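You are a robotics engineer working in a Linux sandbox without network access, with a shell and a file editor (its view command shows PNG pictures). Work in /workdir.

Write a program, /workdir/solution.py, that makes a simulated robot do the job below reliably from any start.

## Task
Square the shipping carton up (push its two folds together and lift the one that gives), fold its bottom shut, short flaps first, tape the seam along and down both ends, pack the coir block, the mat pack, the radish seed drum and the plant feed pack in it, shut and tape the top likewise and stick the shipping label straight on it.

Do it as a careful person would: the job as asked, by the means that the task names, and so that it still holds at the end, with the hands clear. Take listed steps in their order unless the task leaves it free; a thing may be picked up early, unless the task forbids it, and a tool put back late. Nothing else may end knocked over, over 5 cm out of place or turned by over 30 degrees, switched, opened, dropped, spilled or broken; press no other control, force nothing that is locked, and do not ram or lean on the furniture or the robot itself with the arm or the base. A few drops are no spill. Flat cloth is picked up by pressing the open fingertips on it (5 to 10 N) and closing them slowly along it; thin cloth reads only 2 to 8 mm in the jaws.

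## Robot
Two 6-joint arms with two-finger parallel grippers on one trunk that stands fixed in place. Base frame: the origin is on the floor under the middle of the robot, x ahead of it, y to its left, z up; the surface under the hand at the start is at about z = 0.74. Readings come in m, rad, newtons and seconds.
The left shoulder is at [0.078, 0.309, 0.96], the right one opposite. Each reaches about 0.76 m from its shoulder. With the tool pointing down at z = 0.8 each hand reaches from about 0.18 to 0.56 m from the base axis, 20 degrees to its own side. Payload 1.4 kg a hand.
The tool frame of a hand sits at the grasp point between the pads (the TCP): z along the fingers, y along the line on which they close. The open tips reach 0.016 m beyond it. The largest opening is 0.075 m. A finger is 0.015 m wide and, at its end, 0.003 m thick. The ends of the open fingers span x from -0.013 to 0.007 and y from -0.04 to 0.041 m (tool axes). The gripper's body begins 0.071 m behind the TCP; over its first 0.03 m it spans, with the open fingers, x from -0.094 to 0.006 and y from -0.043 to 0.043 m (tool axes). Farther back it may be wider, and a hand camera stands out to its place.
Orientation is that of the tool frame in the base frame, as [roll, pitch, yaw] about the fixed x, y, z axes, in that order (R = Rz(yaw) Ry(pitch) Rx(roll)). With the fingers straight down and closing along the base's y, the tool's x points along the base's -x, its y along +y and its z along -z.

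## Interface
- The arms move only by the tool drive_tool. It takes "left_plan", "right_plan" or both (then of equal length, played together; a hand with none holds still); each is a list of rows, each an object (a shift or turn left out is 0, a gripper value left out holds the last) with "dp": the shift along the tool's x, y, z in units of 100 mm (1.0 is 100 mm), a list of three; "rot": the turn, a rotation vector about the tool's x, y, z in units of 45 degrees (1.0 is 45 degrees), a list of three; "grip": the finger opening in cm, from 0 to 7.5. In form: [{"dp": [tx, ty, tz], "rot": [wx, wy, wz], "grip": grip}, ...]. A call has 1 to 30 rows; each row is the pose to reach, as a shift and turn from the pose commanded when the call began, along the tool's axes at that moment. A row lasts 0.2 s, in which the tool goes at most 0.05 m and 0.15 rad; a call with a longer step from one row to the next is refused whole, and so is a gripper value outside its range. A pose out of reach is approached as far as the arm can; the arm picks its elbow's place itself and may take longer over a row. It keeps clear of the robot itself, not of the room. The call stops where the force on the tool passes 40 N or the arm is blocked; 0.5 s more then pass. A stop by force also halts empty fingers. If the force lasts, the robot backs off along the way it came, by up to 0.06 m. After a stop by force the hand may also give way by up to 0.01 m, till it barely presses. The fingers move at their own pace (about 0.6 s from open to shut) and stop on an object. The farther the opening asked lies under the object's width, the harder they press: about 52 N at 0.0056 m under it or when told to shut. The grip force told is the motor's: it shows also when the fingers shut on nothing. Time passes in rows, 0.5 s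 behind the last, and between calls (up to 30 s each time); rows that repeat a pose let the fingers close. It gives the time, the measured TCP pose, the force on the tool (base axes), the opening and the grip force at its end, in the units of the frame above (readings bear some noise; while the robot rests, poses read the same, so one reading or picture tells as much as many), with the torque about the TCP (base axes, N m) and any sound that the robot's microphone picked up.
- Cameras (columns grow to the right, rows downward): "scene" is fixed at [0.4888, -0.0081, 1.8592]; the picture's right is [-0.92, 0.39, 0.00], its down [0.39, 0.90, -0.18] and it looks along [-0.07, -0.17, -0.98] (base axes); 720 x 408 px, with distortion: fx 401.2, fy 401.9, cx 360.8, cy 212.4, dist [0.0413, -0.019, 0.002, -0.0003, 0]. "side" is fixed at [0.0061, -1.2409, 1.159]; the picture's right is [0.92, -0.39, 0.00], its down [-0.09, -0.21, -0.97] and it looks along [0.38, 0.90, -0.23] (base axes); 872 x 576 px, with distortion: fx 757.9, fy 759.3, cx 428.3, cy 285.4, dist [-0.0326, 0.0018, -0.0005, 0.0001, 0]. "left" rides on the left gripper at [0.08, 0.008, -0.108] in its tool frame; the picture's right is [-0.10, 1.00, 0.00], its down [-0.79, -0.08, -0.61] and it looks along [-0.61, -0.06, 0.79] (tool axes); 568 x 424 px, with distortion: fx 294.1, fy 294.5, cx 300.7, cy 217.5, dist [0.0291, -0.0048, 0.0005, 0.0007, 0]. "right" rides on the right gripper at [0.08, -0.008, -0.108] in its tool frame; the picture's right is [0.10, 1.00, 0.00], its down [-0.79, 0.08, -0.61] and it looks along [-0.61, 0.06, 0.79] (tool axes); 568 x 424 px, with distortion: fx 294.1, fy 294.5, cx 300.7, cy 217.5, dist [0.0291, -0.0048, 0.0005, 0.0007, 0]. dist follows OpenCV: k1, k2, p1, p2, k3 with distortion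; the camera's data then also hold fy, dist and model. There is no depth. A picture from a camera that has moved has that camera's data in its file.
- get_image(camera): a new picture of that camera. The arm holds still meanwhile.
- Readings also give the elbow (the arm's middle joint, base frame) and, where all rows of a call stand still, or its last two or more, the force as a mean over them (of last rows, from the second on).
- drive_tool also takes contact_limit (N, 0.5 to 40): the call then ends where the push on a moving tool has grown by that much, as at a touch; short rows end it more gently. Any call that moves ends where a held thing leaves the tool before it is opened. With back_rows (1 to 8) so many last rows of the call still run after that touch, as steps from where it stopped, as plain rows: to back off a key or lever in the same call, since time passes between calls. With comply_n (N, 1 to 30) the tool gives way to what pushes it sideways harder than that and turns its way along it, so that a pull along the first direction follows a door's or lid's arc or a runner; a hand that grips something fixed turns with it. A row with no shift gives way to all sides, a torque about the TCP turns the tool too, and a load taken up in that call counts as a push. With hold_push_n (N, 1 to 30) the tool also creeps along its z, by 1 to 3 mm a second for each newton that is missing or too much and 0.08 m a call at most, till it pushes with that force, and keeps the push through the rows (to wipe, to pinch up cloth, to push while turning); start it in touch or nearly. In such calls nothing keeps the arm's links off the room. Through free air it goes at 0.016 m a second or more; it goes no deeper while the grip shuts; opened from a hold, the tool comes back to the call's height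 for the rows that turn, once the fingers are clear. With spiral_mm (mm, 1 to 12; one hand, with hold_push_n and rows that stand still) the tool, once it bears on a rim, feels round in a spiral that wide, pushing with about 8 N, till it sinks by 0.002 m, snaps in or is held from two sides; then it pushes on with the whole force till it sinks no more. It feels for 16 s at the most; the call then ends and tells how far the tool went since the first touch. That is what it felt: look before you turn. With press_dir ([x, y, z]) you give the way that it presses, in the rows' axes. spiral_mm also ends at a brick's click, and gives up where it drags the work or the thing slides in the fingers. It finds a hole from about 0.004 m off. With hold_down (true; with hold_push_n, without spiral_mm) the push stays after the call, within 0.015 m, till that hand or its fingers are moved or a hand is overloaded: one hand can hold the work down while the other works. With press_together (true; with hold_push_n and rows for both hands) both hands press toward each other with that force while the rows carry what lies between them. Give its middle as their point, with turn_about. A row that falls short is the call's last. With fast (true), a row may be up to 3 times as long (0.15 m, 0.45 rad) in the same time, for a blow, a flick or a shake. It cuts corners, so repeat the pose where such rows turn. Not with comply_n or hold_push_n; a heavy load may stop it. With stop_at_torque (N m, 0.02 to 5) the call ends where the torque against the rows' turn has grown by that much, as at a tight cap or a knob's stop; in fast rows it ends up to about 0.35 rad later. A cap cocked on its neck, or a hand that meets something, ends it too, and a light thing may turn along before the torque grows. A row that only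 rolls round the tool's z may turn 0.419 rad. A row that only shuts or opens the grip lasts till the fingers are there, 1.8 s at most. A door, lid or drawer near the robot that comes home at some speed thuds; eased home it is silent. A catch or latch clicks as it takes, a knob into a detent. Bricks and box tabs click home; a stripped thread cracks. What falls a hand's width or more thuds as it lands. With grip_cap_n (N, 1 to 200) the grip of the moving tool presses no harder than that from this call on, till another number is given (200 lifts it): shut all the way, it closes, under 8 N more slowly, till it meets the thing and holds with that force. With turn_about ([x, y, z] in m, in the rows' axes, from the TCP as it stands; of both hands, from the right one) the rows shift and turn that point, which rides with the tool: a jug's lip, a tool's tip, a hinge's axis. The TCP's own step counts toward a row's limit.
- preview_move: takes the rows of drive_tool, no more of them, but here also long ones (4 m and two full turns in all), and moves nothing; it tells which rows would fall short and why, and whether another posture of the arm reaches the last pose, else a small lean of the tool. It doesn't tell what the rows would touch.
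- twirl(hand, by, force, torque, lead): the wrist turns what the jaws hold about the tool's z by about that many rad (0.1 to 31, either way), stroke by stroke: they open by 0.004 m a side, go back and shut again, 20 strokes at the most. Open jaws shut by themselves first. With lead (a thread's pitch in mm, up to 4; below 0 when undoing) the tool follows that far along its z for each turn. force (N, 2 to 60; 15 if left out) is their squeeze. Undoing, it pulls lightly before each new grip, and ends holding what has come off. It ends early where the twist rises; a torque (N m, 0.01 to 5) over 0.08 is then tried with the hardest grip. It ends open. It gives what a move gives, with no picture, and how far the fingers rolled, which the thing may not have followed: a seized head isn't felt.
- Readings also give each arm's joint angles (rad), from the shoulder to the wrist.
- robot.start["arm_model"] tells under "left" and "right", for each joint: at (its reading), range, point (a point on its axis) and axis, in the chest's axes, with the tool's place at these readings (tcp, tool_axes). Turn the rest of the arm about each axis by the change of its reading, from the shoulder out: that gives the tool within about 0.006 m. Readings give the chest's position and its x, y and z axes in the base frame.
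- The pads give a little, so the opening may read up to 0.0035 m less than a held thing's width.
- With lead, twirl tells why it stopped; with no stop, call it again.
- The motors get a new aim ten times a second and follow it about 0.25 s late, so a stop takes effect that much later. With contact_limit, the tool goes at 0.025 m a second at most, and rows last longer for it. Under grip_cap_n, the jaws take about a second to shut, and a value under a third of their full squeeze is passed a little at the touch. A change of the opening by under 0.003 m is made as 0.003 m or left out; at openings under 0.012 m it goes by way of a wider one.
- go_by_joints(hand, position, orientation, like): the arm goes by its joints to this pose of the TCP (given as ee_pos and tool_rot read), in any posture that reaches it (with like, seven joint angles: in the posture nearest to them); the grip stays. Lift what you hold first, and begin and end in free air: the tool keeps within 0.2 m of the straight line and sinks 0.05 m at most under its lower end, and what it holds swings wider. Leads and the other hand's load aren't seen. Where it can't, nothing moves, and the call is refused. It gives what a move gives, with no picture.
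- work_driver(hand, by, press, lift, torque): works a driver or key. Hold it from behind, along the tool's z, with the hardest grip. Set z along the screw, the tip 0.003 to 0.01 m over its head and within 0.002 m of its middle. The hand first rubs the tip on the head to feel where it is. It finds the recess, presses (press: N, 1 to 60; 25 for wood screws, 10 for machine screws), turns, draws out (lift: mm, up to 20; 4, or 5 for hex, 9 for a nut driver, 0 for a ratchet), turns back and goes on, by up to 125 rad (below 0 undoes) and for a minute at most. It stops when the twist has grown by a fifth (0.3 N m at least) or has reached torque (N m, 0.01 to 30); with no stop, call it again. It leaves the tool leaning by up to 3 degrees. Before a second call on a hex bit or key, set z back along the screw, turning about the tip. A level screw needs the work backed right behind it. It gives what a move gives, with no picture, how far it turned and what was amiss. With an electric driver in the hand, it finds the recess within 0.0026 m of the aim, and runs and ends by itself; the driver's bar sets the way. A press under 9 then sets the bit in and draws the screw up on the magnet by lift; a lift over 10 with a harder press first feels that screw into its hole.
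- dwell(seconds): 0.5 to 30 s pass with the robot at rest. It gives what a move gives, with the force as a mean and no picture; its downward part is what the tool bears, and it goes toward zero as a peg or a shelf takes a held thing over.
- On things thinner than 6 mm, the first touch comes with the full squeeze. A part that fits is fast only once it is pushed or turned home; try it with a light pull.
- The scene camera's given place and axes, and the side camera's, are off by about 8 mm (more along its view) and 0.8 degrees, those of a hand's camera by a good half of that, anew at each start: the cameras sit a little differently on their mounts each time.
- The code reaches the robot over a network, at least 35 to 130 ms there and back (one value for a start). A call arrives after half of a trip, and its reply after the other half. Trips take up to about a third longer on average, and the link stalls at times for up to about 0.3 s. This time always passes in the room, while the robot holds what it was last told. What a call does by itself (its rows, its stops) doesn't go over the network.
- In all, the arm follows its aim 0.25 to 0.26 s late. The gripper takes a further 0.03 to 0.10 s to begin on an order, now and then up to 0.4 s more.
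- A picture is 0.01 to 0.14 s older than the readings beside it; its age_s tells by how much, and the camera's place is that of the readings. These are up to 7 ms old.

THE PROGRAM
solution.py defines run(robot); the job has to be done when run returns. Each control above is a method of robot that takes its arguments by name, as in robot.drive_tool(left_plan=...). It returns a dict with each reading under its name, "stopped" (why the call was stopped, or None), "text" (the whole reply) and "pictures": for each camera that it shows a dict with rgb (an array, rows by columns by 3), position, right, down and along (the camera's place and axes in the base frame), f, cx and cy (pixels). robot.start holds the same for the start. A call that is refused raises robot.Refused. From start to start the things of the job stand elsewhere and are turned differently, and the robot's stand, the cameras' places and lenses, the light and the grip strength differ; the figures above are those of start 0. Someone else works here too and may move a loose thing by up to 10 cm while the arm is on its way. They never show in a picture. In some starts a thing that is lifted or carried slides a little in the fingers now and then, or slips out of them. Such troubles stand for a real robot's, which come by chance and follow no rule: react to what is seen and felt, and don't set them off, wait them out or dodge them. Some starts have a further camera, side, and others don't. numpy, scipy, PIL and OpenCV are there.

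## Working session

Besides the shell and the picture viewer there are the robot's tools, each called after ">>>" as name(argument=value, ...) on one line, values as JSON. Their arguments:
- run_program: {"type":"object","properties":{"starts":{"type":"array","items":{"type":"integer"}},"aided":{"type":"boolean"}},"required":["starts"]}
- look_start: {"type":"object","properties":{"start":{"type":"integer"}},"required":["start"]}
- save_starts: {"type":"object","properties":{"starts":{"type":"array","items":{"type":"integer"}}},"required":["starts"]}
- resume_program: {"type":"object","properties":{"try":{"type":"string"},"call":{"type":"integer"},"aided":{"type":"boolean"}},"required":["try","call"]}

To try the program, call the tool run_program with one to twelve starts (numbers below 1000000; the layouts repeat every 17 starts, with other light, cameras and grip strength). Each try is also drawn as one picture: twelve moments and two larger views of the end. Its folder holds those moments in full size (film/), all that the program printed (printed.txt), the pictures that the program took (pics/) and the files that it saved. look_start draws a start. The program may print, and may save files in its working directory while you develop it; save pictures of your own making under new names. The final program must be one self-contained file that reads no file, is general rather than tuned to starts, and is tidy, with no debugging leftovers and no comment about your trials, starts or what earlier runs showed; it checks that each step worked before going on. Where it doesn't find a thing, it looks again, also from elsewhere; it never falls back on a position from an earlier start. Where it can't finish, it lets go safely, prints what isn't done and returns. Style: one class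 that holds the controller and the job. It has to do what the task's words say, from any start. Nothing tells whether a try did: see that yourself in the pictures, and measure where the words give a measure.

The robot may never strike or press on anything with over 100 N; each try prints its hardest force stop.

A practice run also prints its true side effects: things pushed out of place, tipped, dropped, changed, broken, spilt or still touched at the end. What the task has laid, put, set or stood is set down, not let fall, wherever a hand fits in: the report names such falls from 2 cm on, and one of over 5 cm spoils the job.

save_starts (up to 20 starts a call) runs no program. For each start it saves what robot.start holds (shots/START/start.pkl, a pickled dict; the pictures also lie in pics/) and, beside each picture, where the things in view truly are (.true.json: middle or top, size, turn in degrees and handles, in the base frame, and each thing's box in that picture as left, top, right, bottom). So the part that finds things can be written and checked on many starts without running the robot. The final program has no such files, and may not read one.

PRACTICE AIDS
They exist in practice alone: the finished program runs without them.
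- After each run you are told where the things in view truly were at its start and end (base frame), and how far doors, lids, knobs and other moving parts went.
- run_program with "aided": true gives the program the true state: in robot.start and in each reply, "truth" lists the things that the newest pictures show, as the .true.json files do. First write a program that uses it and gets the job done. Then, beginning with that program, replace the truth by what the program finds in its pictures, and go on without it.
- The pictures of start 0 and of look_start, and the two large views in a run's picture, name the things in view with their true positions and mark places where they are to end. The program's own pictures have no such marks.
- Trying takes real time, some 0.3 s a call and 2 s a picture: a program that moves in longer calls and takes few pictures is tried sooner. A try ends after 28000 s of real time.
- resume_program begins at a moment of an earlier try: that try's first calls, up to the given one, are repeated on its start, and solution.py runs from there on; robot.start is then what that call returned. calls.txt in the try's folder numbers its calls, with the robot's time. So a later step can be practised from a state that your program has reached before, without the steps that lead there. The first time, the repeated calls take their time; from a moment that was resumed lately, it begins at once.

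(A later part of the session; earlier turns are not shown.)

View /workdir/start0/pics/000_side.png

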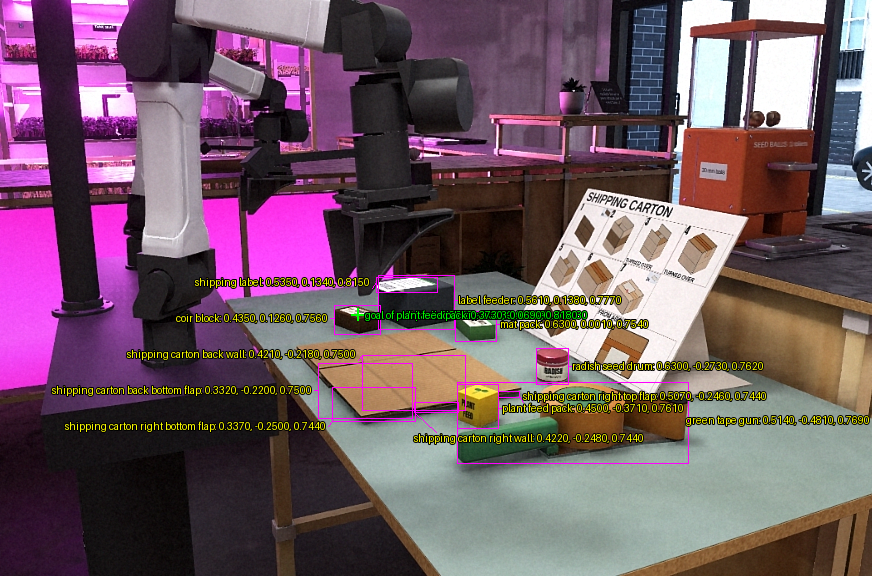

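```bash
cd /workdir && sed -i 's/R = leaning(inward, 12, inward + 90 \* SIDE\[hand\]) @ rot(Y, -5)/R = leaning(inward, 10, inward + 90 * SIDE[hand]) @ rot(Y, angle \/ 12 - 22)/' src/60_carton.py && ./mk 5 st.py j3.py; grep -v "rate\|pair" /tmp/dry/log.txt | cut -c1-150 | head -40
```

```text
dry ok 5 33 72.7 real 1 cpu 1
 121 4s L 412,85,1024 e-4,-6,-5 r2 F0,0,1 g34
      box b:0,0,0,0 t:0,0,0,0 w2 [0.406, 0.003, 0.746] y-92 t0
 122 8s R 414,-125,1035 e0,1,6 r2 F-1,0,0 g34
 123 10s L 414,88,989 e-1,-3,5 r2 F0,0,1 g34 R 414,-125,990 e0,1,6 r2 F-1,0,0 g34
 124 11s L 413,76,979 e-1,-1,-5 r2 F0,0,1 g34 R 415,-110,978 e-1,1,-6 r2 F-1,0,0 g34
0.116 0.015 0.015
 125 12s L 409,43,971 e-3,-2,-6 r2 F0,0,1 g34 R 414,-75,971 e-4,6,-6 r2 F-1,0,0 g34
0.047 0.027 0.027
 126 13s L 414,12,950 e3,-11,-4 r2 F0,0,1 g34 R 419,-52,948 e-2,7,-6 r2 F-1,0,0 g34
0.0 0.024 0.022
 127 14s L 407,14,908 e-4,-5,-14 r2 F0,0,1 g34 R 418,-50,907 e-3,5,-15 r2 F-1,0,0 g34
-0.01 0.005 -0.002
 128 15s L 412,34,879 e0,2,-14 r2 F0,0,1 g34 R 420,-70,879 e-1,-2,-15 r2 F-1,0,0 g34
0.02 -0.0 -0.007
 130 18s L 414,43,1024 e3,6,-7 r2 F0,0,1 g34 R 421,-79,1029 e2,-7,-2 r2 F-1,0,0 g34
== short 130
 131 22s R 119,-580,1034 e0,0,3 r2 F-1,0,0 g34
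 132 25s L 339,-18,1040 e-5,-4,7 r3 F0,0,1 g40
 133 27s L 340,-19,986 e-4,-4,3 r2 F0,0,1 g40
 134 28s L 340,-19,986 e-4,-4,3 r2 F0,0,1 g0
 135 31s L 402,-71,988 e1,0,7 r2 F0,0,1 g0
 136 32s L 402,-71,988 e1,0,7 r2 F0,0,1 g40
 137 33s L 402,-70,1017 e0,2,-9 r2 F0,0,1 g40
== t2 137
 138 36s L 456,111,965 e-8,3,-16 r3 F0,0,1 g0
 139 41s R 393,-101,981 e6,8,0 r2 F-1,0,0 g0
 140 42s L 455,82,986 e-1,-2,5 r2 F0,0,1 g0 R 403,-81,979 e8,5,-2 r1 F-1,0,0 g0
0.154 0.017 0.027
 141 44s L 446,62,986 e0,-2,6 r2 F0,0,1 g0 R 412,-61,977 e8,5,-2 r1 F-1,0,0 g0
0.111 0.024 0.035
 142 45s L 434,46,976 e-1,-1,6 r2 F0,0,1 g0 R 424,-44,966 e7,5,-2 r1 F-1,0,0 g0
0.073 0.031 0.041
 143 46s L 420,36,960 e-1,-1,6 r2 F0,0,1 g0 R 437,-35,949 e7,5,-3 r1 F-1,0,0 g0
0.048 0.024 0.026
 144 47s L 406,34,939 e0,-1,6 r2 F0,0,1 g0 R 453,-36,930 e9,2,-2 r2 F-1,0,0 g0
0.037 0.01 0.001
 145 49s L 377,37,903 e-22,20,-38 r11 F0,0,1 g40
 146 51s L 326,79,857 e-72,66,-77 r28 F0,0,1 g40
-0.019
 148 53s R 433,-50,1016 e-1,-2,16 r2 F-1,0,0 g0
```

```bash
cd /workdir && python3 - <<'E'
s=open('src/60_carton.py').read()
s=s.replace('''            R = leaning(inward, 10, inward + 90 * SIDE[hand]) @ rot(Y, angle / 12 - 22)
            return by_tip(self.on_flap(walls[hand], angle, off=off - 0.003)[0] + up * Z - 0.018 * SIDE[hand] * R[:, 1], R, 0.034)
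''','''            R = leaning(inward, np.interp(angle, (100, 150), (18, 3)), inward + 90 * SIDE[hand]) @ rot(Y, angle / 12 - 22)
            grip = np.interp(angle, (65, 95), (0.03, 0)) * (up < 0.05)
            return by_tip(self.on_flap(walls[hand], angle, off=off - 0.003)[0] + up * Z - grip / 2 * SIDE[hand] * R[:, 1], R, grip)
''')
open('src/60_carton.py','w').write(s)
E
./mk 5 st.py j3.py; grep -v "rate\|pair" /tmp/dry/log.txt | cut -c1-150 | sed -n 5,16p
```

```text
dry ok 5 33 72.3 real 1 cpu 1
 124 10s L 423,75,983 e9,-6,-2 r1 F0,0,1 g30 R 420,-113,981 e6,3,-4 r1 F-1,0,0 g30
0.149 0.018 0.018
 125 12s L 411,49,972 e-1,-1,-6 r2 F0,0,1 g30 R 417,-83,972 e-1,2,-7 r2 F-1,0,0 g30
0.087 0.028 0.028
 126 13s L 415,19,952 e4,-11,-2 r1 F0,0,1 g28 R 425,-55,951 e5,10,-3 r1 F-1,0,0 g28
0.05 0.02 0.019
 127 14s L 412,40,905 e0,2,-14 r1 F0,0,1 g0 R 420,-75,904 e0,-2,-14 r1 F-1,0,0 g0
0.077 0.004 -0.0
 128 15s L 412,51,884 e-2,1,-6 r2 F0,0,1 g0 R 417,-86,884 e-2,-1,-7 r2 F-1,0,0 g0
0.042 0.0 -0.005
 130 18s L 415,62,1024 e2,6,-3 r2 F0,0,1 g0 R 417,-98,1041 e-1,-8,14 r2 F-1,0,0 g0
== short 130
```

>>> resume_program(try="runs/032_start5", call=120, aided=true)

```text
start 5: the program ran to its end; ended at 236 s after 19 calls; force stops 0; side effects: order left bottom is still touched; order right bottom is still touched; order front bottom is still touched; order left is still touched; picture: runs/038_start5/film.png
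truly, at the start (base frame, m): shipping carton middle [0.406, 0.003, 0.746], turned -92.0 degrees; coir block middle [0.597, 0.152, 0.76], turned 82.0 degrees; shipping carton inside top [0.361, 0.005, 0.822], turned -92.0 degrees; mat pack middle [0.628, 0.032, 0.758], turned -19.0 degrees; radish seed drum middle [0.606, -0.323, 0.766], turned 131.0 degrees; plant feed pack middle [0.614, -0.239, 0.765], turned -28.0 degrees; shipping label middle [0.417, 0.313, 0.819], turned -92.0 degrees; green tape gun middle [0.447, -0.461, 0.773], turned 2.0 degrees; shipping carton left bottom flap middle [0.322, 0.037, 0.752], turned to 0.0 degrees (shut 90.0, open 0.0); shipping carton front bottom flap middle [0.317, 0.007, 0.746], turned to 0.0 degrees (shut 90.0, open 0.0); shipping carton left wall middle [0.407, 0.033, 0.752], turned to 2.0 degrees (shut 90.0, open 0.0); label feeder middle [0.443, 0.312, 0.781], turned -92.0 degrees; shipping carton left top flap middle [0.492, 0.03, 0.752], turned to 0.0 degrees (shut 90.0, open 0.0); shipping carton back bottom flap middle [0.311, -0.143, 0.755], turned to 0.0 degrees (shut 90.0, open 0.0); shipping carton front top flap middle [0.494, 0.0, 0.746], turned to 0.0 degrees (shut 90.0, open 0.0); shipping carton back wall middle [0.4, -0.147, 0.755], turned to 178.0 degrees (shut 90.0, open 0.0)
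truly, at the end (base frame, m): shipping carton middle [0.367, -0.011, 0.867], turned -88.0 degrees; coir block middle [0.597, 0.152, 0.76], turned 82.0 degrees; shipping carton inside top [0.444, -0.009, 0.911], turned -88.0 degrees; mat pack middle [0.628, 0.032, 0.758], turned -19.0 degrees; radish seed drum middle [0.606, -0.323, 0.766], turned 131.0 degrees; plant feed pack middle [0.614, -0.239, 0.765], turned -28.0 degrees; shipping label middle [0.417, 0.313, 0.819], turned -92.0 degrees; shipping carton right bottom flap middle [0.448, -0.091, 0.937], turned to 51.7 degrees (shut 90.0, open 0.0); shipping carton left bottom flap middle [0.44, 0.081, 0.877], turned to 161.4 degrees (shut 90.0, open 0.0); shipping carton left wall middle [0.441, 0.093, 0.867], turned to 85.9 degrees (shut 90.0, open 0.0); shipping carton back bottom flap middle [0.522, -0.017, 0.955], turned to -1.4 degrees (shut 90.0, open 0.0); shipping carton front bottom flap middle [0.366, -0.011, 0.956], turned to -1.9 degrees (shut 90.0, open 0.0); shipping carton right wall middle [0.447, -0.121, 0.867], turned to 85.9 degrees (shut 90.0, open 0.0); shipping carton left top flap middle [0.441, 0.093, 0.782], turned to 0.3 degrees (shut 90.0, open 0.0); shipping carton front top flap middle [0.354, -0.011, 0.78], turned to -18.8 degrees (shut 90.0, open 0.0); shipping carton back wall middle [0.52, -0.017, 0.867], turned to 94.1 degrees (shut 90.0, open 0.0)
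truly, parts that move: shipping carton left bottom flap turns from 90 (shut) to 0 (open) degrees: 0 at the start, 0 to 161.4 on the way, 161.4 at the end; shipping carton front bottom flap turns from 90 (shut) to 0 (open) degrees: 0 at the start, -7.6 to 0.2 on the way, -1.9 at the end; shipping carton left wall turns from 90 (shut) to 0 (open) degrees: 2 at the start, 2 to 87.3 on the way, 85.9 at the end; shipping carton left top flap turns from 90 (shut) to 0 (open) degrees: 0 at the start, 0 to 0.3 on the way, 0.3 at the end; shipping carton back bottom flap turns from 90 (shut) to 0 (open) degrees: 0 at the start, -1.8 to 0 on the way, -1.4 at the end; shipping carton front top flap turns from 90 (shut) to 0 (open) degrees: 0 at the start, -18.8 to 1.4 on the way, -18.8 at the end; shipping carton back wall turns from 90 (shut) to 0 (open) degrees: 178 at the start, 92.7 to 178 on the way, 94.1 at the end; shipping carton right bottom flap turns from 90 (shut) to 0 (open) degrees: -0 at the start, -0 to 51.7 on the way, 51.7 at the end
```

```bash
cd /workdir && CROP=250,80,680,460 W=330 C=4 N=8 ./show | uniq | grep -v "rate\|pair"
```

```text
 121 209s L 414,95,1027 e-2,-1,-3 r1 F-7,4,-6 g30
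 122 213s R 414,-130,1029 e0,1,-1 r1 F8,1,4 g31
      box b:0,0,0,0 t:0,0,1,0 w85 [0.344, -0.012, 0.87] y-90 t90
 123 215s L 414,95,986 e-2,-1,0 r0 F7,-1,2 g30 R 414,-130,986 e0,0,0 r0 F8,1,2 g31
 124 216s L 413,71,983 e-1,2,-2 r0 F-7,8,-3 g30 R 414,-108,980 e-2,-4,-4 r1 F-6,-6,-2 g31
      box b:7,6,0,0 t:0,0,1,0 w85 [0.345, -0.012, 0.87] y-90 t90
   fold 12 [10.0, 8.0] 4.5
 125 218s L 412,55,979 e0,3,0 r1 F-6,9,0 g30 R 416,-93,977 e-2,-6,-2 r2 F-7,-10,0 g31
      box b:24,26,0,0 t:0,0,0,0 w85 [0.345, -0.012, 0.87] y-90 t90
   fold 31 [28.0, 26.0] 4.792
 126 219s L 411,39,968 e-1,1,-1 r1 F-7,8,1 g30 R 417,-80,966 e-2,-6,-3 r2 F-7,-9,3 g31
      box b:48,48,-1,-1 t:0,0,1,0 w85 [0.345, -0.012, 0.87] y-90 t90
   fold 49 [49.0, 46.0] 5.2
 127 221s L 413,33,955 e2,3,3 r1 F-4,6,8 g26 R 420,-78,965 e0,-13,13 r2 F-8,-11,12 g30
      box b:64,49,-4,-1 t:0,0,-1,0 w85 [0.348, -0.012, 0.87] y-90 t90
   fold 70 [65.0, 50.0] 5.34
 128 222s L 415,29,950 e3,-3,9 r2 F1,1,13 g16 R 421,-79,966 e1,-13,25 r3 F0,-4,24 g27
      box b:71,47,-7,-1 t:0,0,-2,0 w85 [0.349, -0.011, 0.87] y-90 t90
   fold 80 [72.0, 51.0] 6.55
 129 224s L 417,30,947 e5,-3,10 r3 F0,3,16 g11 R 422,-80,964 e2,-12,27 r3 F1,-4,27 g27
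      box b:73,47,-7,-1 t:0,0,-3,0 w85 [0.351, -0.012, 0.87] y-90 t90
   fold 84 [75.0, 53.0] 8.05
 130 225s L 418,31,945 e6,-3,10 r3 F-1,3,16 g9 R 422,-81,961 e2,-12,26 r4 F1,-4,28 g27
      box b:74,46,-7,-1 t:0,0,-4,0 w85 [0.352, -0.012, 0.87] y-90 t90
   fold 86 [76.0, 55.0] 9.55
 131 226s L 420,32,942 e8,-3,10 r3 F1,2,18 g6 R 424,-81,960 e4,-12,28 r4 F-2,-3,30 g27
      box b:76,46,-7,-1 t:0,0,-5,0 w85 [0.354, -0.012, 0.87] y-91 t90
   fold 88 [79.0, 56.0] 11.05
 132 228s L 422,32,940 e10,-3,9 r3 F0,2,18 g6 R 427,-81,960 e7,-11,30 r4 F-2,-4,30 g27
      box b:76,46,-7,-1 t:0,0,-7,0 w86 [0.357, -0.012, 0.87] y-91 t90
   fold 90 [81.0, 57.0] 12.55
 133 229s L 426,33,936 e14,-3,6 r4 F0,3,18 g4 R 431,-81,959 e11,-11,30 r5 F-2,-4,31 g27
      box b:79,45,-6,-1 t:0,0,-11,0 w86 [0.362, -0.012, 0.869] y-91 t90
   fold 91 [84.0, 58.0] 14.05
 134 231s L 433,34,928 e21,-2,1 r5 F3,1,17 g1 R 438,-82,958 e18,-10,31 r6 F0,-4,31 g27
      box b:84,44,-2,-1 t:0,0,-17,19 w87 [0.37, -0.012, 0.867] y-91 t90
   fold 93 [91.0, 60.0] 15.55
 135 233s L 410,48,887 e-2,11,-35 r4 F1,-3,7 g0 R 438,-81,957 e18,-9,35 r7 F0,-2,35 g27
      box b:130,44,-1,-1 t:0,0,-18,19 w86 [0.368, -0.011, 0.867] y-89 t90
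   fold 98 [135.0, 61.0] 16.0
 136 234s L 391,73,872 e-22,31,-30 r11 F-5,-2,6 g0 R 439,-81,953 e19,-3,51 r8 F-8,0,31 g27
      box b:159,49,-3,-1 t:0,0,-18,19 w85 [0.367, -0.011, 0.867] y-88 t90
   fold 120 [164.0, 65.0] 15.985
 137 236s L 390,77,871 e-24,27,-19 r10 F-7,-4,7 g0 R 440,-80,951 e20,5,60 r10 F-10,4,32 g26
      box b:161,51,-1,-1 t:0,0,-18,19 w85 [0.367, -0.011, 0.867] y-88 t90
   fold 135 [167.0, 68.0] 16.0
real 40 cpu 1
```

View /workdir/v/a.png

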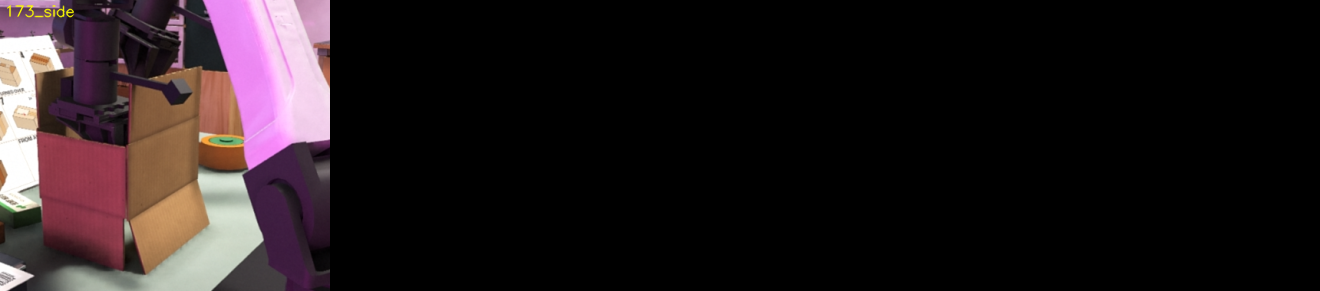

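```bash
cd /workdir && python3 - <<'E'
s=open('src/60_carton.py').read()
s=s.replace('''np.interp(angle, (65, 95), (0.03, 0))''','''np.interp(angle, (92, 110), (0.04, 0))''')
s=s.replace('''self.on_flap(walls[hand], angle, off=off - 0.003)[0] + up * Z''','''self.on_flap(walls[hand], angle, 0.06, off - 0.003)[0] + up * Z''')
s=s.replace('''[way_at(hand, 90), way_at(hand, 45, up=0.06)]''','''[way_at(hand, 90)._replace(grip=0.0), way_at(hand, 45, up=0.06)]''')
open('src/60_carton.py','w').write(s)
E
cat > L <<'E'
#!/bin/bash
# L [mark] : compact log of the last run + montage
CROP=${CROP:-250,80,680,460} W=${W:-330} C=${C:-4} N=${N:-8} ./show $1 | uniq | grep -v "^   rate\|^   pair" | cut -c1-${CUT:-220}
E
chmod +x L; ./mk 5 st.py j3.py; grep -v "rate\|pair" /tmp/dry/log.txt | cut -c1-150 | sed -n 5,16p | grep -v s
```

```text
dry ok 5 33 72.7 real 1 cpu 1
0.13 0.021 0.021
0.063 0.031 0.031
0.02 0.022 0.02
0.046 0.004 -0.002
0.034 0.0 -0.005
```

>>> resume_program(try="runs/032_start5", call=120, aided=true)

```text
start 5: the program ran to its end; ended at 288 s after 43 calls; force stops 0; side effects: order is still touched; order back bottom is still touched; order front bottom is still touched; picture: runs/039_start5/film.png
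truly, at the start (base frame, m): shipping carton middle [0.406, 0.003, 0.746], turned -92.0 degrees; coir block middle [0.597, 0.152, 0.76], turned 82.0 degrees; shipping carton inside top [0.361, 0.005, 0.822], turned -92.0 degrees; mat pack middle [0.628, 0.032, 0.758], turned -19.0 degrees; radish seed drum middle [0.606, -0.323, 0.766], turned 131.0 degrees; plant feed pack middle [0.614, -0.239, 0.765], turned -28.0 degrees; shipping label middle [0.417, 0.313, 0.819], turned -92.0 degrees; green tape gun middle [0.447, -0.461, 0.773], turned 2.0 degrees; shipping carton left bottom flap middle [0.322, 0.037, 0.752], turned to 0.0 degrees (shut 90.0, open 0.0); shipping carton front bottom flap middle [0.317, 0.007, 0.746], turned to 0.0 degrees (shut 90.0, open 0.0); shipping carton left wall middle [0.407, 0.033, 0.752], turned to 2.0 degrees (shut 90.0, open 0.0); label feeder middle [0.443, 0.312, 0.781], turned -92.0 degrees; shipping carton left top flap middle [0.492, 0.03, 0.752], turned to 0.0 degrees (shut 90.0, open 0.0); shipping carton back bottom flap middle [0.311, -0.143, 0.755], turned to 0.0 degrees (shut 90.0, open 0.0); shipping carton front top flap middle [0.494, 0.0, 0.746], turned to 0.0 degrees (shut 90.0, open 0.0); shipping carton back wall middle [0.4, -0.147, 0.755], turned to 178.0 degrees (shut 90.0, open 0.0)
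truly, at the end (base frame, m): shipping carton middle [0.412, -0.051, 0.869], turned -21.0 degrees; coir block middle [0.597, 0.152, 0.76], turned 82.0 degrees; shipping carton inside top [0.439, 0.022, 0.913], turned -21.0 degrees; mat pack middle [0.628, 0.032, 0.758], turned -19.0 degrees; radish seed drum middle [0.606, -0.323, 0.766], turned 131.0 degrees; plant feed pack middle [0.614, -0.239, 0.765], turned -28.0 degrees; shipping label middle [0.417, 0.313, 0.819], turned -92.0 degrees; shipping carton back bottom flap middle [0.46, 0.077, 0.952], turned to 28.8 degrees (shut 90.0, open 0.0); shipping carton front bottom flap middle [0.414, -0.047, 0.957], turned to 5.6 degrees (shut 90.0, open 0.0); shipping carton back wall middle [0.466, 0.093, 0.868], turned to 90.1 degrees (shut 90.0, open 0.0); shipping carton left bottom flap middle [0.375, 0.046, 0.919], turned to 84.1 degrees (shut 90.0, open 0.0); shipping carton right bottom flap middle [0.504, -0.003, 0.919], turned to 84.2 degrees (shut 90.0, open 0.0); shipping carton left wall middle [0.339, 0.059, 0.868], turned to 89.9 degrees (shut 90.0, open 0.0); shipping carton front top flap middle [0.409, -0.059, 0.781], turned to -13.2 degrees (shut 90.0, open 0.0); shipping carton right wall middle [0.539, -0.016, 0.868], turned to 89.9 degrees (shut 90.0, open 0.0); shipping carton back top flap middle [0.462, 0.083, 0.781], turned to 15.8 degrees (shut 90.0, open 0.0)
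truly, parts that move: shipping carton left bottom flap turns from 90 (shut) to 0 (open) degrees: 0 at the start, 0 to 132.4 on the way, 84.1 at the end; shipping carton front bottom flap turns from 90 (shut) to 0 (open) degrees: 0 at the start, -2.2 to 16.8 on the way, 5.6 at the end; shipping carton left wall turns from 90 (shut) to 0 (open) degrees: 2 at the start, 2 to 89.9 on the way, 89.9 at the end; shipping carton left top flap turns from 90 (shut) to 0 (open) degrees: 0 at the start, 0 to 0 on the way, -0 at the end; shipping carton back bottom flap turns from 90 (shut) to 0 (open) degrees: 0 at the start, -3.8 to 28.8 on the way, 28.8 at the end; shipping carton front top flap turns from 90 (shut) to 0 (open) degrees: 0 at the start, -16.9 to 1.6 on the way, -13.2 at the end; shipping carton back wall turns from 90 (shut) to 0 (open) degrees: 178 at the start, 90.1 to 178 on the way, 90.1 at the end; shipping carton right bottom flap turns from 90 (shut) to 0 (open) degrees: -0 at the start, -0 to 133 on the way, 84.2 at the end
```

```bash
cd /workdir && ./L
```

```text
 121 209s L 413,89,1035 e-2,-2,-2 r0 F-8,4,-6 g41
 122 213s R 414,-125,1036 e0,1,-1 r1 F9,2,4 g40
      box b:0,0,0,0 t:0,0,1,0 w85 [0.344, -0.012, 0.87] y-90 t90
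 123 215s L 414,91,990 e-2,0,-2 r1 F8,-4,4 g41 R 413,-125,990 e0,1,-2 r0 F8,1,3 g40
 124 217s L 412,65,990 e-1,2,-1 r1 F-6,7,-3 g41 R 415,-101,988 e-2,-3,-3 r1 F-6,-6,-1 g40
      box b:7,8,0,0 t:0,0,1,0 w85 [0.344, -0.01, 0.87] y-90 t90
   fold 12 [10.0, 9.0] 4.5
 125 218s L 411,48,985 e-1,3,0 r1 F-4,8,1 g41 R 416,-82,982 e-2,-3,-3 r1 F-6,-10,-2 g40
      box b:26,30,0,0 t:0,0,1,0 w85 [0.345, -0.01, 0.87] y-90 t90
   fold 32 [28.0, 30.0] 4.729
 126 220s L 410,30,971 e-1,1,-2 r1 F-6,8,2 g41 R 419,-67,970 e-1,-4,-3 r1 F-7,-8,2 g40
      box b:51,52,-2,-2 t:0,0,1,0 w85 [0.345, -0.01, 0.87] y-90 t90
   fold 51 [51.0, 50.0] 4.991
 127 221s L 410,20,948 e0,2,-5 r1 F2,4,6 g41 R 419,-56,949 e-2,-3,-4 r1 F-6,-6,3 g40
      box b:78,79,-1,-1 t:0,0,1,0 w87 [0.344, -0.011, 0.87] y-90 t90
   fold 73 [77.0, 76.0] 5.033
 128 222s L 412,26,918 e1,6,-7 r2 F0,-1,6 g26 R 420,-61,920 e-1,-5,-5 r1 F0,0,9 g27
      box b:108,108,-1,-1 t:0,0,1,0 w87 [0.344, -0.011, 0.87] y-90 t90
   fold 98 [107.0, 103.0] 4.696
 129 224s L 412,46,888 e-2,4,-6 r1 F-7,1,2 g0 R 419,-77,890 e-1,-1,-3 r1 F-9,-1,2 g0
      box b:132,132,-1,-3 t:0,0,1,0 w87 [0.345, -0.01, 0.87] y-90 t90
   fold 127 [134.0, 130.0] 3.999
 132 243s L 414,53,1029 e1,1,-2 r0 F-1,-1,-4 g0 R 416,-89,1027 e-2,-2,-3 r1 F0,1,-4 g0
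      box b:79,80,-1,-1 t:0,0,1,0 w87 [0.346, -0.011, 0.87] y-90 t90
      box b:79,80,-1,-1 t:0,0,1,1 w87 [0.346, -0.011, 0.87] y-90 t90
   carton [0.423, -0.014, 0.87] yaw -90.1 up [-0.0, -1.0, 0.0] moved [0.002, 0.004, 0.0] fit 13 0.0006
   carton [0.423, -0.014, 0.87] yaw -90.1 up [-0.0, -1.0, -0.0] moved [-0.0, 0.0, -0.0] fit 12 0.0007
== short 136
 137 248s R 118,-579,1033 e-1,1,2 r1 F2,-3,3 g0
 138 251s L 347,-10,1030 e0,1,-3 r1 F-2,1,3 g40
 139 253s L 347,-9,979 e0,2,-4 r1 F6,-5,3 g40
 140 254s L 347,-10,979 e1,1,-4 r0 F4,-3,0 g3
      box b:79,80,0,-1 t:0,0,1,1 w87 [0.344, -0.011, 0.87] y-90 t90
 141 257s L 400,-69,980 e-1,2,-1 r1 F5,-9,5 g3
      box b:79,80,0,-1 t:0,0,0,1 w87 [0.399, -0.068, 0.871] y-20 t90
 142 258s L 400,-69,979 e-1,2,-2 r1 F5,-8,4 g40
      box b:79,80,0,-1 t:0,0,0,1 w87 [0.399, -0.068, 0.87] y-20 t90
 143 260s L 402,-70,1024 e1,1,-2 r0 F-6,8,-6 g40
   carton [0.429, 0.003, 0.87] yaw -20.0 up [-0.001, -1.0, 0.001] moved [-0.001, 0.003, 0.001] fit 12 0.0007
== t2 145
 146 264s L 462,112,978 e-2,1,-4 r1 F-1,-1,1 g0
 147 268s R 382,-105,976 e-2,0,-6 r1 F-7,-3,-3 g0
 148 270s L 449,79,980 e-2,3,-3 r1 F8,3,1 g0 R 396,-75,976 e-1,-4,-6 r1 F-7,-8,-2 g0
      box b:80,80,8,7 t:0,0,0,1 w88 [0.402, -0.068, 0.87] y-21 t90
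   fold 12 [10.0, 8.0] 6.5
 149 272s L 445,71,979 e3,11,0 r2 F9,8,7 g0 R 407,-71,964 e1,-15,-13 r4 F-10,-14,0 g0
      box b:80,80,16,16 t:0,0,0,3 w89 [0.406, -0.067, 0.87] y-21 t90
   fold 31 [19.0, 20.0] 6.82
 150 273s L 444,70,978 e8,18,4 r4 F8,11,9 g0 R 403,-76,941 e-9,-28,-31 r9 F-11,-15,1 g0
      box b:80,80,11,17 t:0,0,-1,3 w89 [0.406, -0.066, 0.87] y-21 t90
   fold 41 [20.0, 17.0] 7.95
 151 274s L 444,70,978 e8,17,3 r4 F2,11,5 g0 R 400,-76,939 e-11,-27,-34 r10 F-5,-12,0 g0
      box b:80,80,9,17 t:0,0,-1,3 w89 [0.406, -0.066, 0.87] y-21 t90
   fold 41 [21.0, 17.0] 9.45
 152 276s L 443,69,977 e7,16,3 r4 F4,12,4 g0 R 399,-76,939 e-13,-27,-34 r10 F-3,-12,1 g0
   fold 41 [22.0, 15.0] 10.95
 153 277s L 443,68,977 e7,15,3 r4 F5,12,7 g0 R 398,-75,938 e-13,-26,-34 r10 F-4,-13,2 g0
      box b:81,81,9,18 t:0,0,-1,3 w89 [0.406, -0.066, 0.87] y-21 t90
   fold 41 [22.0, 18.0] 12.45
 154 278s L 442,66,977 e7,14,4 r4 F10,13,12 g0 R 397,-75,930 e-15,-27,-42 r11 F-10,-17,2 g0
      box b:81,81,7,19 t:0,0,-1,3 w89 [0.406, -0.066, 0.87] y-21 t90
   fold 42 [25.0, 35.0] 13.95
 155 280s L 442,65,975 e12,19,8 r5 F6,17,14 g0 R 398,-74,929 e-21,-31,-36 r11 F-13,-19,8 g0
      box b:81,82,8,21 t:0,0,-2,4 w89 [0.407, -0.065, 0.87] y-21 t90
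   fold 52 [27.0, 58.0] 15.154
 156 281s L 444,73,966 e22,32,8 r9 F6,15,17 g0 R 401,-66,927 e-25,-29,-28 r11 F-12,-16,16 g0
      box b:82,82,7,23 t:0,0,-8,11 w89 [0.41, -0.057, 0.87] y-21 t90
   fold 65 [20.0, 93.0] 16.0
 157 282s L 447,88,946 e34,51,1 r15 F8,14,17 g0 R 405,-57,922 e-29,-23,-21 r11 F-12,-12,20 g0
      box b:83,83,5,24 t:0,0,-16,19 w89 [0.414, -0.046, 0.868] y-21 t90
   fold 79 [-14.0, 108.0] 16.0
 158 284s L 447,84,945 e28,45,-9 r13 F2,14,14 g0 R 402,-62,926 e-26,-26,-26 r10 F0,-9,14 g0
      box b:83,83,5,24 t:0,0,-12,15 w89 [0.412, -0.051, 0.869] y-21 t90
   fold 69 [-2.0, 99.0] 16.0
 159 285s L 446,85,944 e28,45,-8 r13 F8,14,19 g0 R 403,-61,925 e-27,-25,-26 r10 F-8,-14,19 g0
      box b:83,83,5,25 t:0,0,-13,16 w89 [0.412, -0.05, 0.869] y-21 t90
   fold 70 [-2.0, 102.0] 16.0
 160 286s L 447,86,944 e30,47,-7 r14 F9,14,19 g0 R 404,-59,924 e-26,-23,-25 r10 F-9,-14,19 g0
      box b:83,83,4,27 t:0,0,-15,18 w89 [0.413, -0.048, 0.868] y-21 t90
   fold 72 [-8.0, 103.0] 16.0
 161 287s L 447,84,945 e28,45,-9 r13 F0,16,13 g0 R 402,-61,925 e-26,-26,-26 r10 F0,-10,13 g0
      box b:84,84,5,28 t:0,0,-13,15 w89 [0.412, -0.05, 0.869] y-21 t90
   fold 69 [-2.0, 101.0] 16.0
EXC Trouble('the flaps do not fold') ['run:1076', 'job:1090', 'steps:1066', '<lambda>:1091', 'fold_long_flaps:920', 'fold_pair:1048', 'fold_pair:888']
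      box b:84,84,5,28 t:0,0,-13,15 w89 [0.412, -0.051, 0.869] y-21 t90
real 94 cpu 1
```

View /workdir/v/a.png

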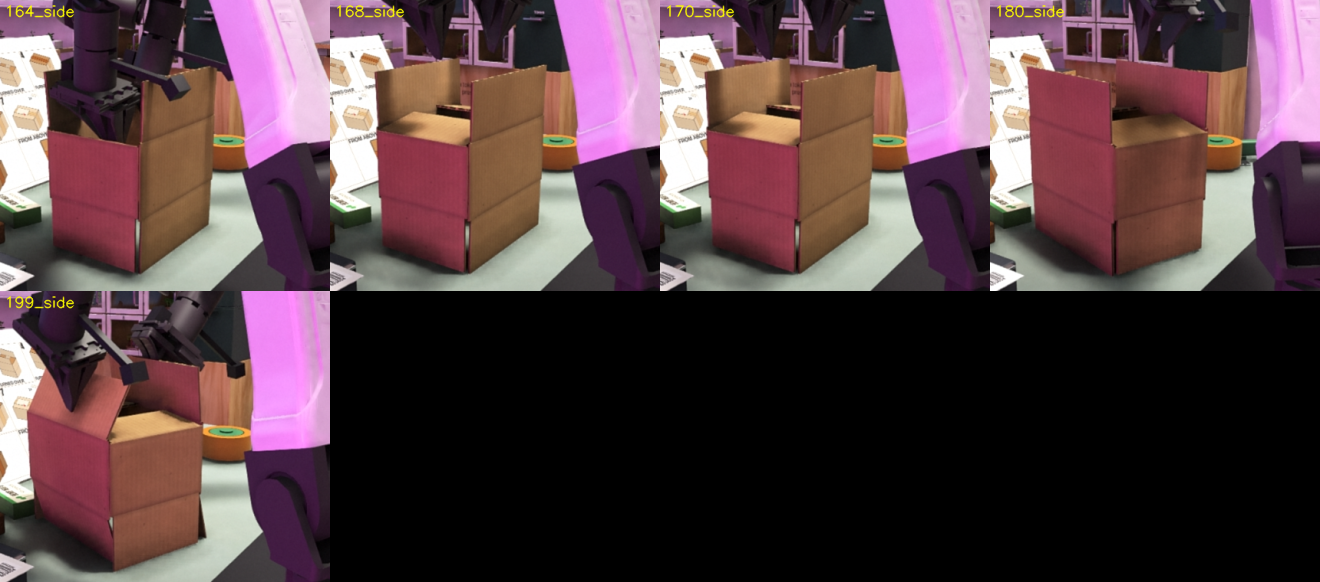

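```bash
cd /workdir && python3 - <<'E'
s=open('src/60_carton.py').read()
i=s.index('    def fold_short_flaps')
s=s[:i]+'''    def fold_flaps(self, deepest, seconds):
        """Folds the flaps on the left and right and holds them there a while, since the card springs back.

        Each flap starts between open jaws, where the outer pad pushes it without sliding.
        """
        walls = {hand: self.wall_toward(side * Y) for hand, side in SIDE.items()}
        short = walls["left"] in ("left", "right")

        def way_at(hand, angle, off=0.0, up=0.0):
            inward, side = heading(self.on_flap(walls[hand], 0)[1]), SIDE[hand]
            tilt = np.interp(angle, (100, 150), (18, 3)) if short else np.interp(angle, (15, 50), (18, 48))
            grip = np.interp(angle, (92, 110) if short else (40, 60), (0.04, 0)) * (up < 0.05)
            R = leaning(inward, tilt, inward + 90 * side) @ rot(Y, angle / 12 - 22)
            apart = ZERO if short else 0.015 * min(angle / 45, 1) * rot(Z, inward - 90)[:, 0]
            return by_tip(self.on_flap(walls[hand], angle, 0.06, off - 0.003)[0] + up * Z - grip / 2 * side * R[:, 1] + apart, R, grip)

        self.travel(**{hand: way_at(hand, 0, 0.015, 0.045) for hand in SIDE})
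        self.move(0.06, **{hand: way_at(hand, 0, 0.015) for hand in SIDE})
        self.fold_pair(walls, deepest, 4.5 if short else 6.5, way_at)
        self.robot.dwell(seconds=seconds)
        self.move(0.08, **{hand: [way_at(hand, 0.7 * deepest)._replace(grip=0.0), way_at(hand, deepest / 3, up=0.06)] for hand in SIDE})
        for wall in walls.values():
            self.things["carton"] = changed(self.with_flap(wall, 0.6 * deepest), angle=88)

    def hold_flaps(self):
        """The left hand presses both long flaps down, one finger on each."""
        lid, carton = self.lid(), self.things["carton"]
        walls = [self.wall_toward(side * lid.R[:, 1]) for side in (1, -1)]
        start = np.mean([carton.flaps[wall, lid.end] for wall in walls])

        def way_at(angle, force, up=0.0):
            a, b = (self.on_flap(wall, angle, 0.058)[0] for wall in walls)
            return by_tip((a + b) / 2 - 0.03 * lid.R[:, 0] + up * Z, lid.R @ leaning(0, 25, 0), min(norm(a - b) - 0.004, 0.075), -force * Z)

        self.travel(left=way_at(start, 0, 0.03)._replace(grip=0.075))
        self.move(0.04, left=[way_at(angle, 20 * (angle - start) / (90 - start)) for angle in np.linspace(start, 90, 4)])
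'''
open('src/60_carton.py','w').write(s)
s=open('j3.py').read()
s=s.replace("s.fold_short_flaps(135)","s.fold_flaps(138,30)").replace("s.fold_long_flaps(),F())),","s.fold_flaps(92,30),F())),('hold',lambda:(s.stow('right'),s.hold_flaps(),F())),")
open('j3.py','w').write(s)
E
./mk 5 st.py j3.py; sed -n '/== t2/,$p' /tmp/dry/log.txt | cut -c1-150
```

```text
dry ok 5 34 74.0 real 1 cpu 1
== t2 137
 138 36s L 449,79,1023 e-4,4,-17 r4 F0,0,1 g40
 139 39s R 395,-70,1033 e0,1,-6 r2 F-1,0,0 g40
 140 41s L 452,71,1001 e-1,-4,7 r2 F0,0,1 g40 R 395,-70,1001 e0,1,6 r2 F-1,0,0 g40
 141 42s L 452,58,997 e3,-3,2 r1 F0,0,1 g40 R 400,-56,988 e0,1,-7 r2 F-1,0,0 g40
0.07 0.021 0.021
 142 43s L 431,37,1001 e-3,-6,8 r2 F0,0,1 g40 R 417,-39,979 e2,0,-14 r2 F-1,0,0 g40
0.027 0.03 0.03
 143 45s L 425,38,988 e0,1,8 r2 F0,0,1 g28 R 425,-34,989 e-1,-1,9 r2 F-1,0,0 g28
0.028 0.036 0.036
 144 46s L 424,35,938 e0,2,-13 r1 F0,0,1 g0 R 426,-32,937 e-1,-2,-13 r2 F-1,0,0 g0
0.038 0.028 0.028
 145 47s L 417,25,914 e-5,-3,-13 r2 F0,0,1 g0 R 427,-29,913 e-2,-3,-14 r1 F-1,0,0 g0
0.029 0.01 0.014
 147 50s L 435,55,1033 e-1,0,-8 r2 F0,0,1 g0 R 414,-51,1033 e0,0,-8 r2 F-1,0,0 g0
== long 147
 148 54s R 111,-572,1028 e-8,8,-2 r2 F-1,0,0 g0
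 149 55s L 396,11,1003 e0,-2,6 r2 F0,0,1 g75
 150 59s L 337,64,858 e-58,52,-76 r23 F0,0,1 g34
== hold 150
 151 62s R 407,-509,838 e2,6,-5 r2 F-1,0,0 g60
 152 64s R 403,-507,761 e-2,8,-12 r2 F-1,0,0 g60
 153 65s R 406,-523,786 e1,-9,13 r2 F-1,0,0 g60
 154 66s R 406,-523,786 e1,-9,13 r2 F-1,0,0 g0
 155 68s R 412,-517,869 e8,-3,26 r3 F-1,0,0 g0
 156 74s R 619,-61,1141 e0,8,24 r7 F-1,0,0 g0
== gun 157
real 1 cpu 1
```

>>> resume_program(try="runs/032_start5", call=120, aided=true)

```text
start 5: the program ran to its end; ended at 354 s after 49 calls; force stops 0; side effects: order back bottom is still touched; order front bottom is still touched; order gun is still touched; picture: runs/040_start5/film.png
truly, at the start (base frame, m): shipping carton middle [0.406, 0.003, 0.746], turned -92.0 degrees; coir block middle [0.597, 0.152, 0.76], turned 82.0 degrees; shipping carton inside top [0.361, 0.005, 0.822], turned -92.0 degrees; mat pack middle [0.628, 0.032, 0.758], turned -19.0 degrees; radish seed drum middle [0.606, -0.323, 0.766], turned 131.0 degrees; plant feed pack middle [0.614, -0.239, 0.765], turned -28.0 degrees; shipping label middle [0.417, 0.313, 0.819], turned -92.0 degrees; green tape gun middle [0.447, -0.461, 0.773], turned 2.0 degrees; shipping carton left bottom flap middle [0.322, 0.037, 0.752], turned to 0.0 degrees (shut 90.0, open 0.0); shipping carton front bottom flap middle [0.317, 0.007, 0.746], turned to 0.0 degrees (shut 90.0, open 0.0); shipping carton left wall middle [0.407, 0.033, 0.752], turned to 2.0 degrees (shut 90.0, open 0.0); label feeder middle [0.443, 0.312, 0.781], turned -92.0 degrees; shipping carton left top flap middle [0.492, 0.03, 0.752], turned to 0.0 degrees (shut 90.0, open 0.0); shipping carton back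 bottom flap middle [0.311, -0.143, 0.755], turned to 0.0 degrees (shut 90.0, open 0.0); shipping carton front top flap middle [0.494, 0.0, 0.746], turned to 0.0 degrees (shut 90.0, open 0.0); shipping carton back wall middle [0.4, -0.147, 0.755], turned to 178.0 degrees (shut 90.0, open 0.0)
truly, at the end (base frame, m): shipping carton middle [0.404, -0.063, 0.87], turned -18.0 degrees; coir block middle [0.597, 0.152, 0.76], turned 82.0 degrees; shipping carton inside top [0.427, 0.01, 0.915], turned -18.0 degrees; mat pack middle [0.628, 0.032, 0.758], turned -19.0 degrees; radish seed drum middle [0.606, -0.323, 0.766], turned 131.0 degrees; plant feed pack middle [0.614, -0.239, 0.765], turned -28.0 degrees; shipping label middle [0.417, 0.313, 0.819], turned -92.0 degrees; shipping carton left bottom flap middle [0.362, 0.03, 0.917], turned to 90.0 degrees (shut 90.0, open 0.0); shipping carton back bottom flap middle [0.44, 0.046, 0.921], turned to 89.8 degrees (shut 90.0, open 0.0); shipping carton front bottom flap middle [0.415, -0.027, 0.921], turned to 90.3 degrees (shut 90.0, open 0.0); green tape gun middle [0.62, -0.061, 1.043], turned 168.0 degrees; shipping carton left wall middle [0.326, 0.042, 0.87], turned to 89.3 degrees (shut 90.0, open 0.0); shipping carton back wall middle [0.452, 0.083, 0.87], turned to 90.7 degrees (shut 90.0, open 0.0); shipping carton right bottom flap middle [0.493, -0.011, 0.917], turned to 90.1 degrees (shut 90.0, open 0.0); shipping carton left top flap middle [0.326, 0.042, 0.786], turned to -0.0 degrees (shut 90.0, open 0.0); shipping carton back top flap middle [0.451, 0.081, 0.782], turned to 2.0 degrees (shut 90.0, open 0.0)
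truly, parts that move: shipping carton left bottom flap turns from 90 (shut) to 0 (open) degrees: 0 at the start, 0 to 138.5 on the way, 90 at the end; shipping carton front bottom flap turns from 90 (shut) to 0 (open) degrees: 0 at the start, -2.2 to 90.3 on the way, 90.3 at the end; shipping carton left wall turns from 90 (shut) to 0 (open) degrees: 2 at the start, 2 to 91.9 on the way, 89.3 at the end; shipping carton left top flap turns from 90 (shut) to 0 (open) degrees: 0 at the start, 0 to 0 on the way, -0 at the end; shipping carton back bottom flap turns from 90 (shut) to 0 (open) degrees: 0 at the start, -3.4 to 90.3 on the way, 89.8 at the end; shipping carton front top flap turns from 90 (shut) to 0 (open) degrees: 0 at the start, -2.6 to 1.5 on the way, -0.1 at the end; shipping carton back wall turns from 90 (shut) to 0 (open) degrees: 178 at the start, 88.1 to 178 on the way, 90.7 at the end; shipping carton right bottom flap turns from 90 (shut) to 0 (open) degrees: -0 at the start, -0 to 138.5 on the way, 90.1 at the end
```

```bash
cd /workdir && ./L | sed -n '20,$p'
```

```text
 129 224s L 412,46,888 e-1,5,-6 r1 F-6,1,2 g0 R 418,-77,890 e-2,-1,-4 r1 F-10,-1,2 g0
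      box b:132,132,-1,-3 t:0,0,1,0 w87 [0.345, -0.01, 0.87] y-90 t90
   fold 126 [134.0, 130.0] 4.088
 130 226s L 412,50,885 e-2,2,1 r1 F-7,2,2 g0 R 416,-81,887 e-3,2,3 r1 F-8,-1,3 g0
      box b:137,137,-1,-3 t:0,0,0,0 w87 [0.346, -0.01, 0.87] y-90 t90
   fold 138 [139.0, 134.0] 3.491
      box b:137,138,-1,-3 t:0,0,0,0 w87 [0.346, -0.01, 0.87] y-90 t90
 133 259s L 414,53,1027 e1,2,-3 r1 F-4,1,-4 g0 R 417,-87,1027 e-1,0,-3 r1 F-1,0,-4 g0
      box b:83,83,-1,-1 t:0,0,1,0 w87 [0.346, -0.011, 0.87] y-90 t90
      box b:83,83,-1,-1 t:0,0,1,1 w87 [0.346, -0.011, 0.87] y-90 t90
   carton [0.423, -0.015, 0.87] yaw -90.2 up [0.0, -1.0, 0.001] moved [0.002, 0.003, 0.0] fit 13 0.0006
== short 135
 136 264s R 117,-579,1031 e-2,1,0 r1 F3,-4,4 g0
 137 267s L 345,-10,1029 e-1,1,-4 r1 F-1,-1,3 g40
 138 269s L 345,-10,980 e-1,1,-3 r0 F3,-4,2 g40
 139 270s L 345,-10,980 e-1,1,-3 r0 F3,-4,1 g3
      box b:83,83,0,-1 t:0,0,1,1 w87 [0.342, -0.011, 0.87] y-90 t90
 140 274s L 401,-70,981 e0,0,0 r1 F5,-8,2 g3
      box b:83,83,0,-1 t:0,0,0,1 w87 [0.399, -0.07, 0.87] y-20 t90
 141 275s L 400,-70,978 e0,1,-3 r1 F5,-8,3 g40
 142 276s L 401,-72,1023 e1,-1,-3 r0 F-7,9,-6 g40
   carton [0.429, 0.001, 0.87] yaw -20.2 up [-0.001, -1.0, -0.0] moved [-0.001, 0.001, 0.001] fit 12 0.0005
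== t2 144
 145 279s L 454,77,1038 e0,2,-3 r1 F0,-2,4 g40
 146 284s R 392,-70,1035 e-1,0,-6 r1 F-4,-4,-5 g41
 147 285s L 452,75,992 e-2,-1,-4 r1 F11,-3,3 g40 R 393,-69,995 e0,0,-1 r0 F8,4,3 g41
 148 287s L 442,53,989 e1,2,-6 r1 F-8,8,-6 g40 R 403,-47,991 e-3,-2,-4 r1 F-8,-8,-2 g41
      box b:83,83,6,5 t:0,0,0,1 w88 [0.401, -0.069, 0.87] y-20 t90
   fold 12 [10.0, 9.0] 6.5
 149 289s L 440,46,991 e10,6,-1 r3 F10,2,6 g40 R 409,-36,990 e-9,-3,-3 r2 F2,-2,6 g41
      box b:84,83,26,20 t:0,0,0,1 w89 [0.402, -0.069, 0.87] y-20 t90
   fold 31 [22.0, 26.0] 6.766
 150 291s L 439,42,979 e14,5,-2 r5 F10,3,6 g28 R 412,-30,974 e-12,1,-7 r3 F3,-2,6 g29
      box b:86,87,51,42 t:0,0,1,1 w90 [0.403, -0.068, 0.87] y-20 t90
   fold 46 [39.0, 49.0] 7.484
 151 292s L 431,34,950 e7,-2,-5 r2 F3,1,7 g0 R 416,-26,943 e-8,3,-12 r3 F-1,0,8 g0
      box b:88,89,79,71 t:0,0,0,2 w91 [0.404, -0.065, 0.87] y-20 t90
   fold 66 [70.0, 77.0] 7.703
 152 294s L 426,30,929 e4,1,0 r1 F0,3,10 g0 R 421,-21,931 e-6,3,2 r2 F-3,-2,13 g0
      box b:90,90,90,90 t:0,0,-2,5 w91 [0.405, -0.062, 0.87] y-20 t90
   fold 92 [92.0, 90.0] 6.948
 155 328s L 436,53,1042 e0,-3,0 r1 F-10,3,-6 g0 R 413,-48,1038 e1,1,-4 r0 F-6,-4,-5 g0
      box b:87,87,53,53 t:0,0,0,1 w90 [0.405, -0.068, 0.87] y-19 t90
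   carton [0.429, 0.005, 0.87] yaw -18.5 up [0.001, -1.0, -0.001] moved [0.0, 0.004, 0.0] fit 11 0.0006
== long 157
 158 332s R 114,-579,1033 e-5,2,2 r1 F2,-4,3 g0
 159 334s L 391,14,997 e-3,-2,-3 r1 F7,-7,3 g75
 160 338s L 382,25,929 e-12,8,-7 r4 F1,-1,26 g35
      box b:90,90,90,89 t:0,0,0,2 w89 [0.404, -0.063, 0.87] y-18 t90
   carton [0.428, 0.01, 0.87] yaw -17.5 up [-0.0, -1.0, 0.001] moved [-0.002, 0.005, -0.0] fit 12 0.0006
== hold 162
 163 341s R 403,-512,840 e-2,3,-3 r1 F-5,4,0 g61
 164 344s R 404,-513,771 e0,2,-2 r0 F1,-1,4 g61
 165 345s R 403,-513,769 e-1,2,-4 r0 F5,-4,-2 g61
 166 346s R 404,-514,769 e0,0,-4 r0 F4,-4,-1 g22
 167 348s R 400,-512,835 e-5,3,-8 r2 F0,0,-9 g22
 168 354s R 612,-48,1113 e-3,3,-5 r2 F-15,-2,-9 g22
== gun 169
real 163 cpu 2
```

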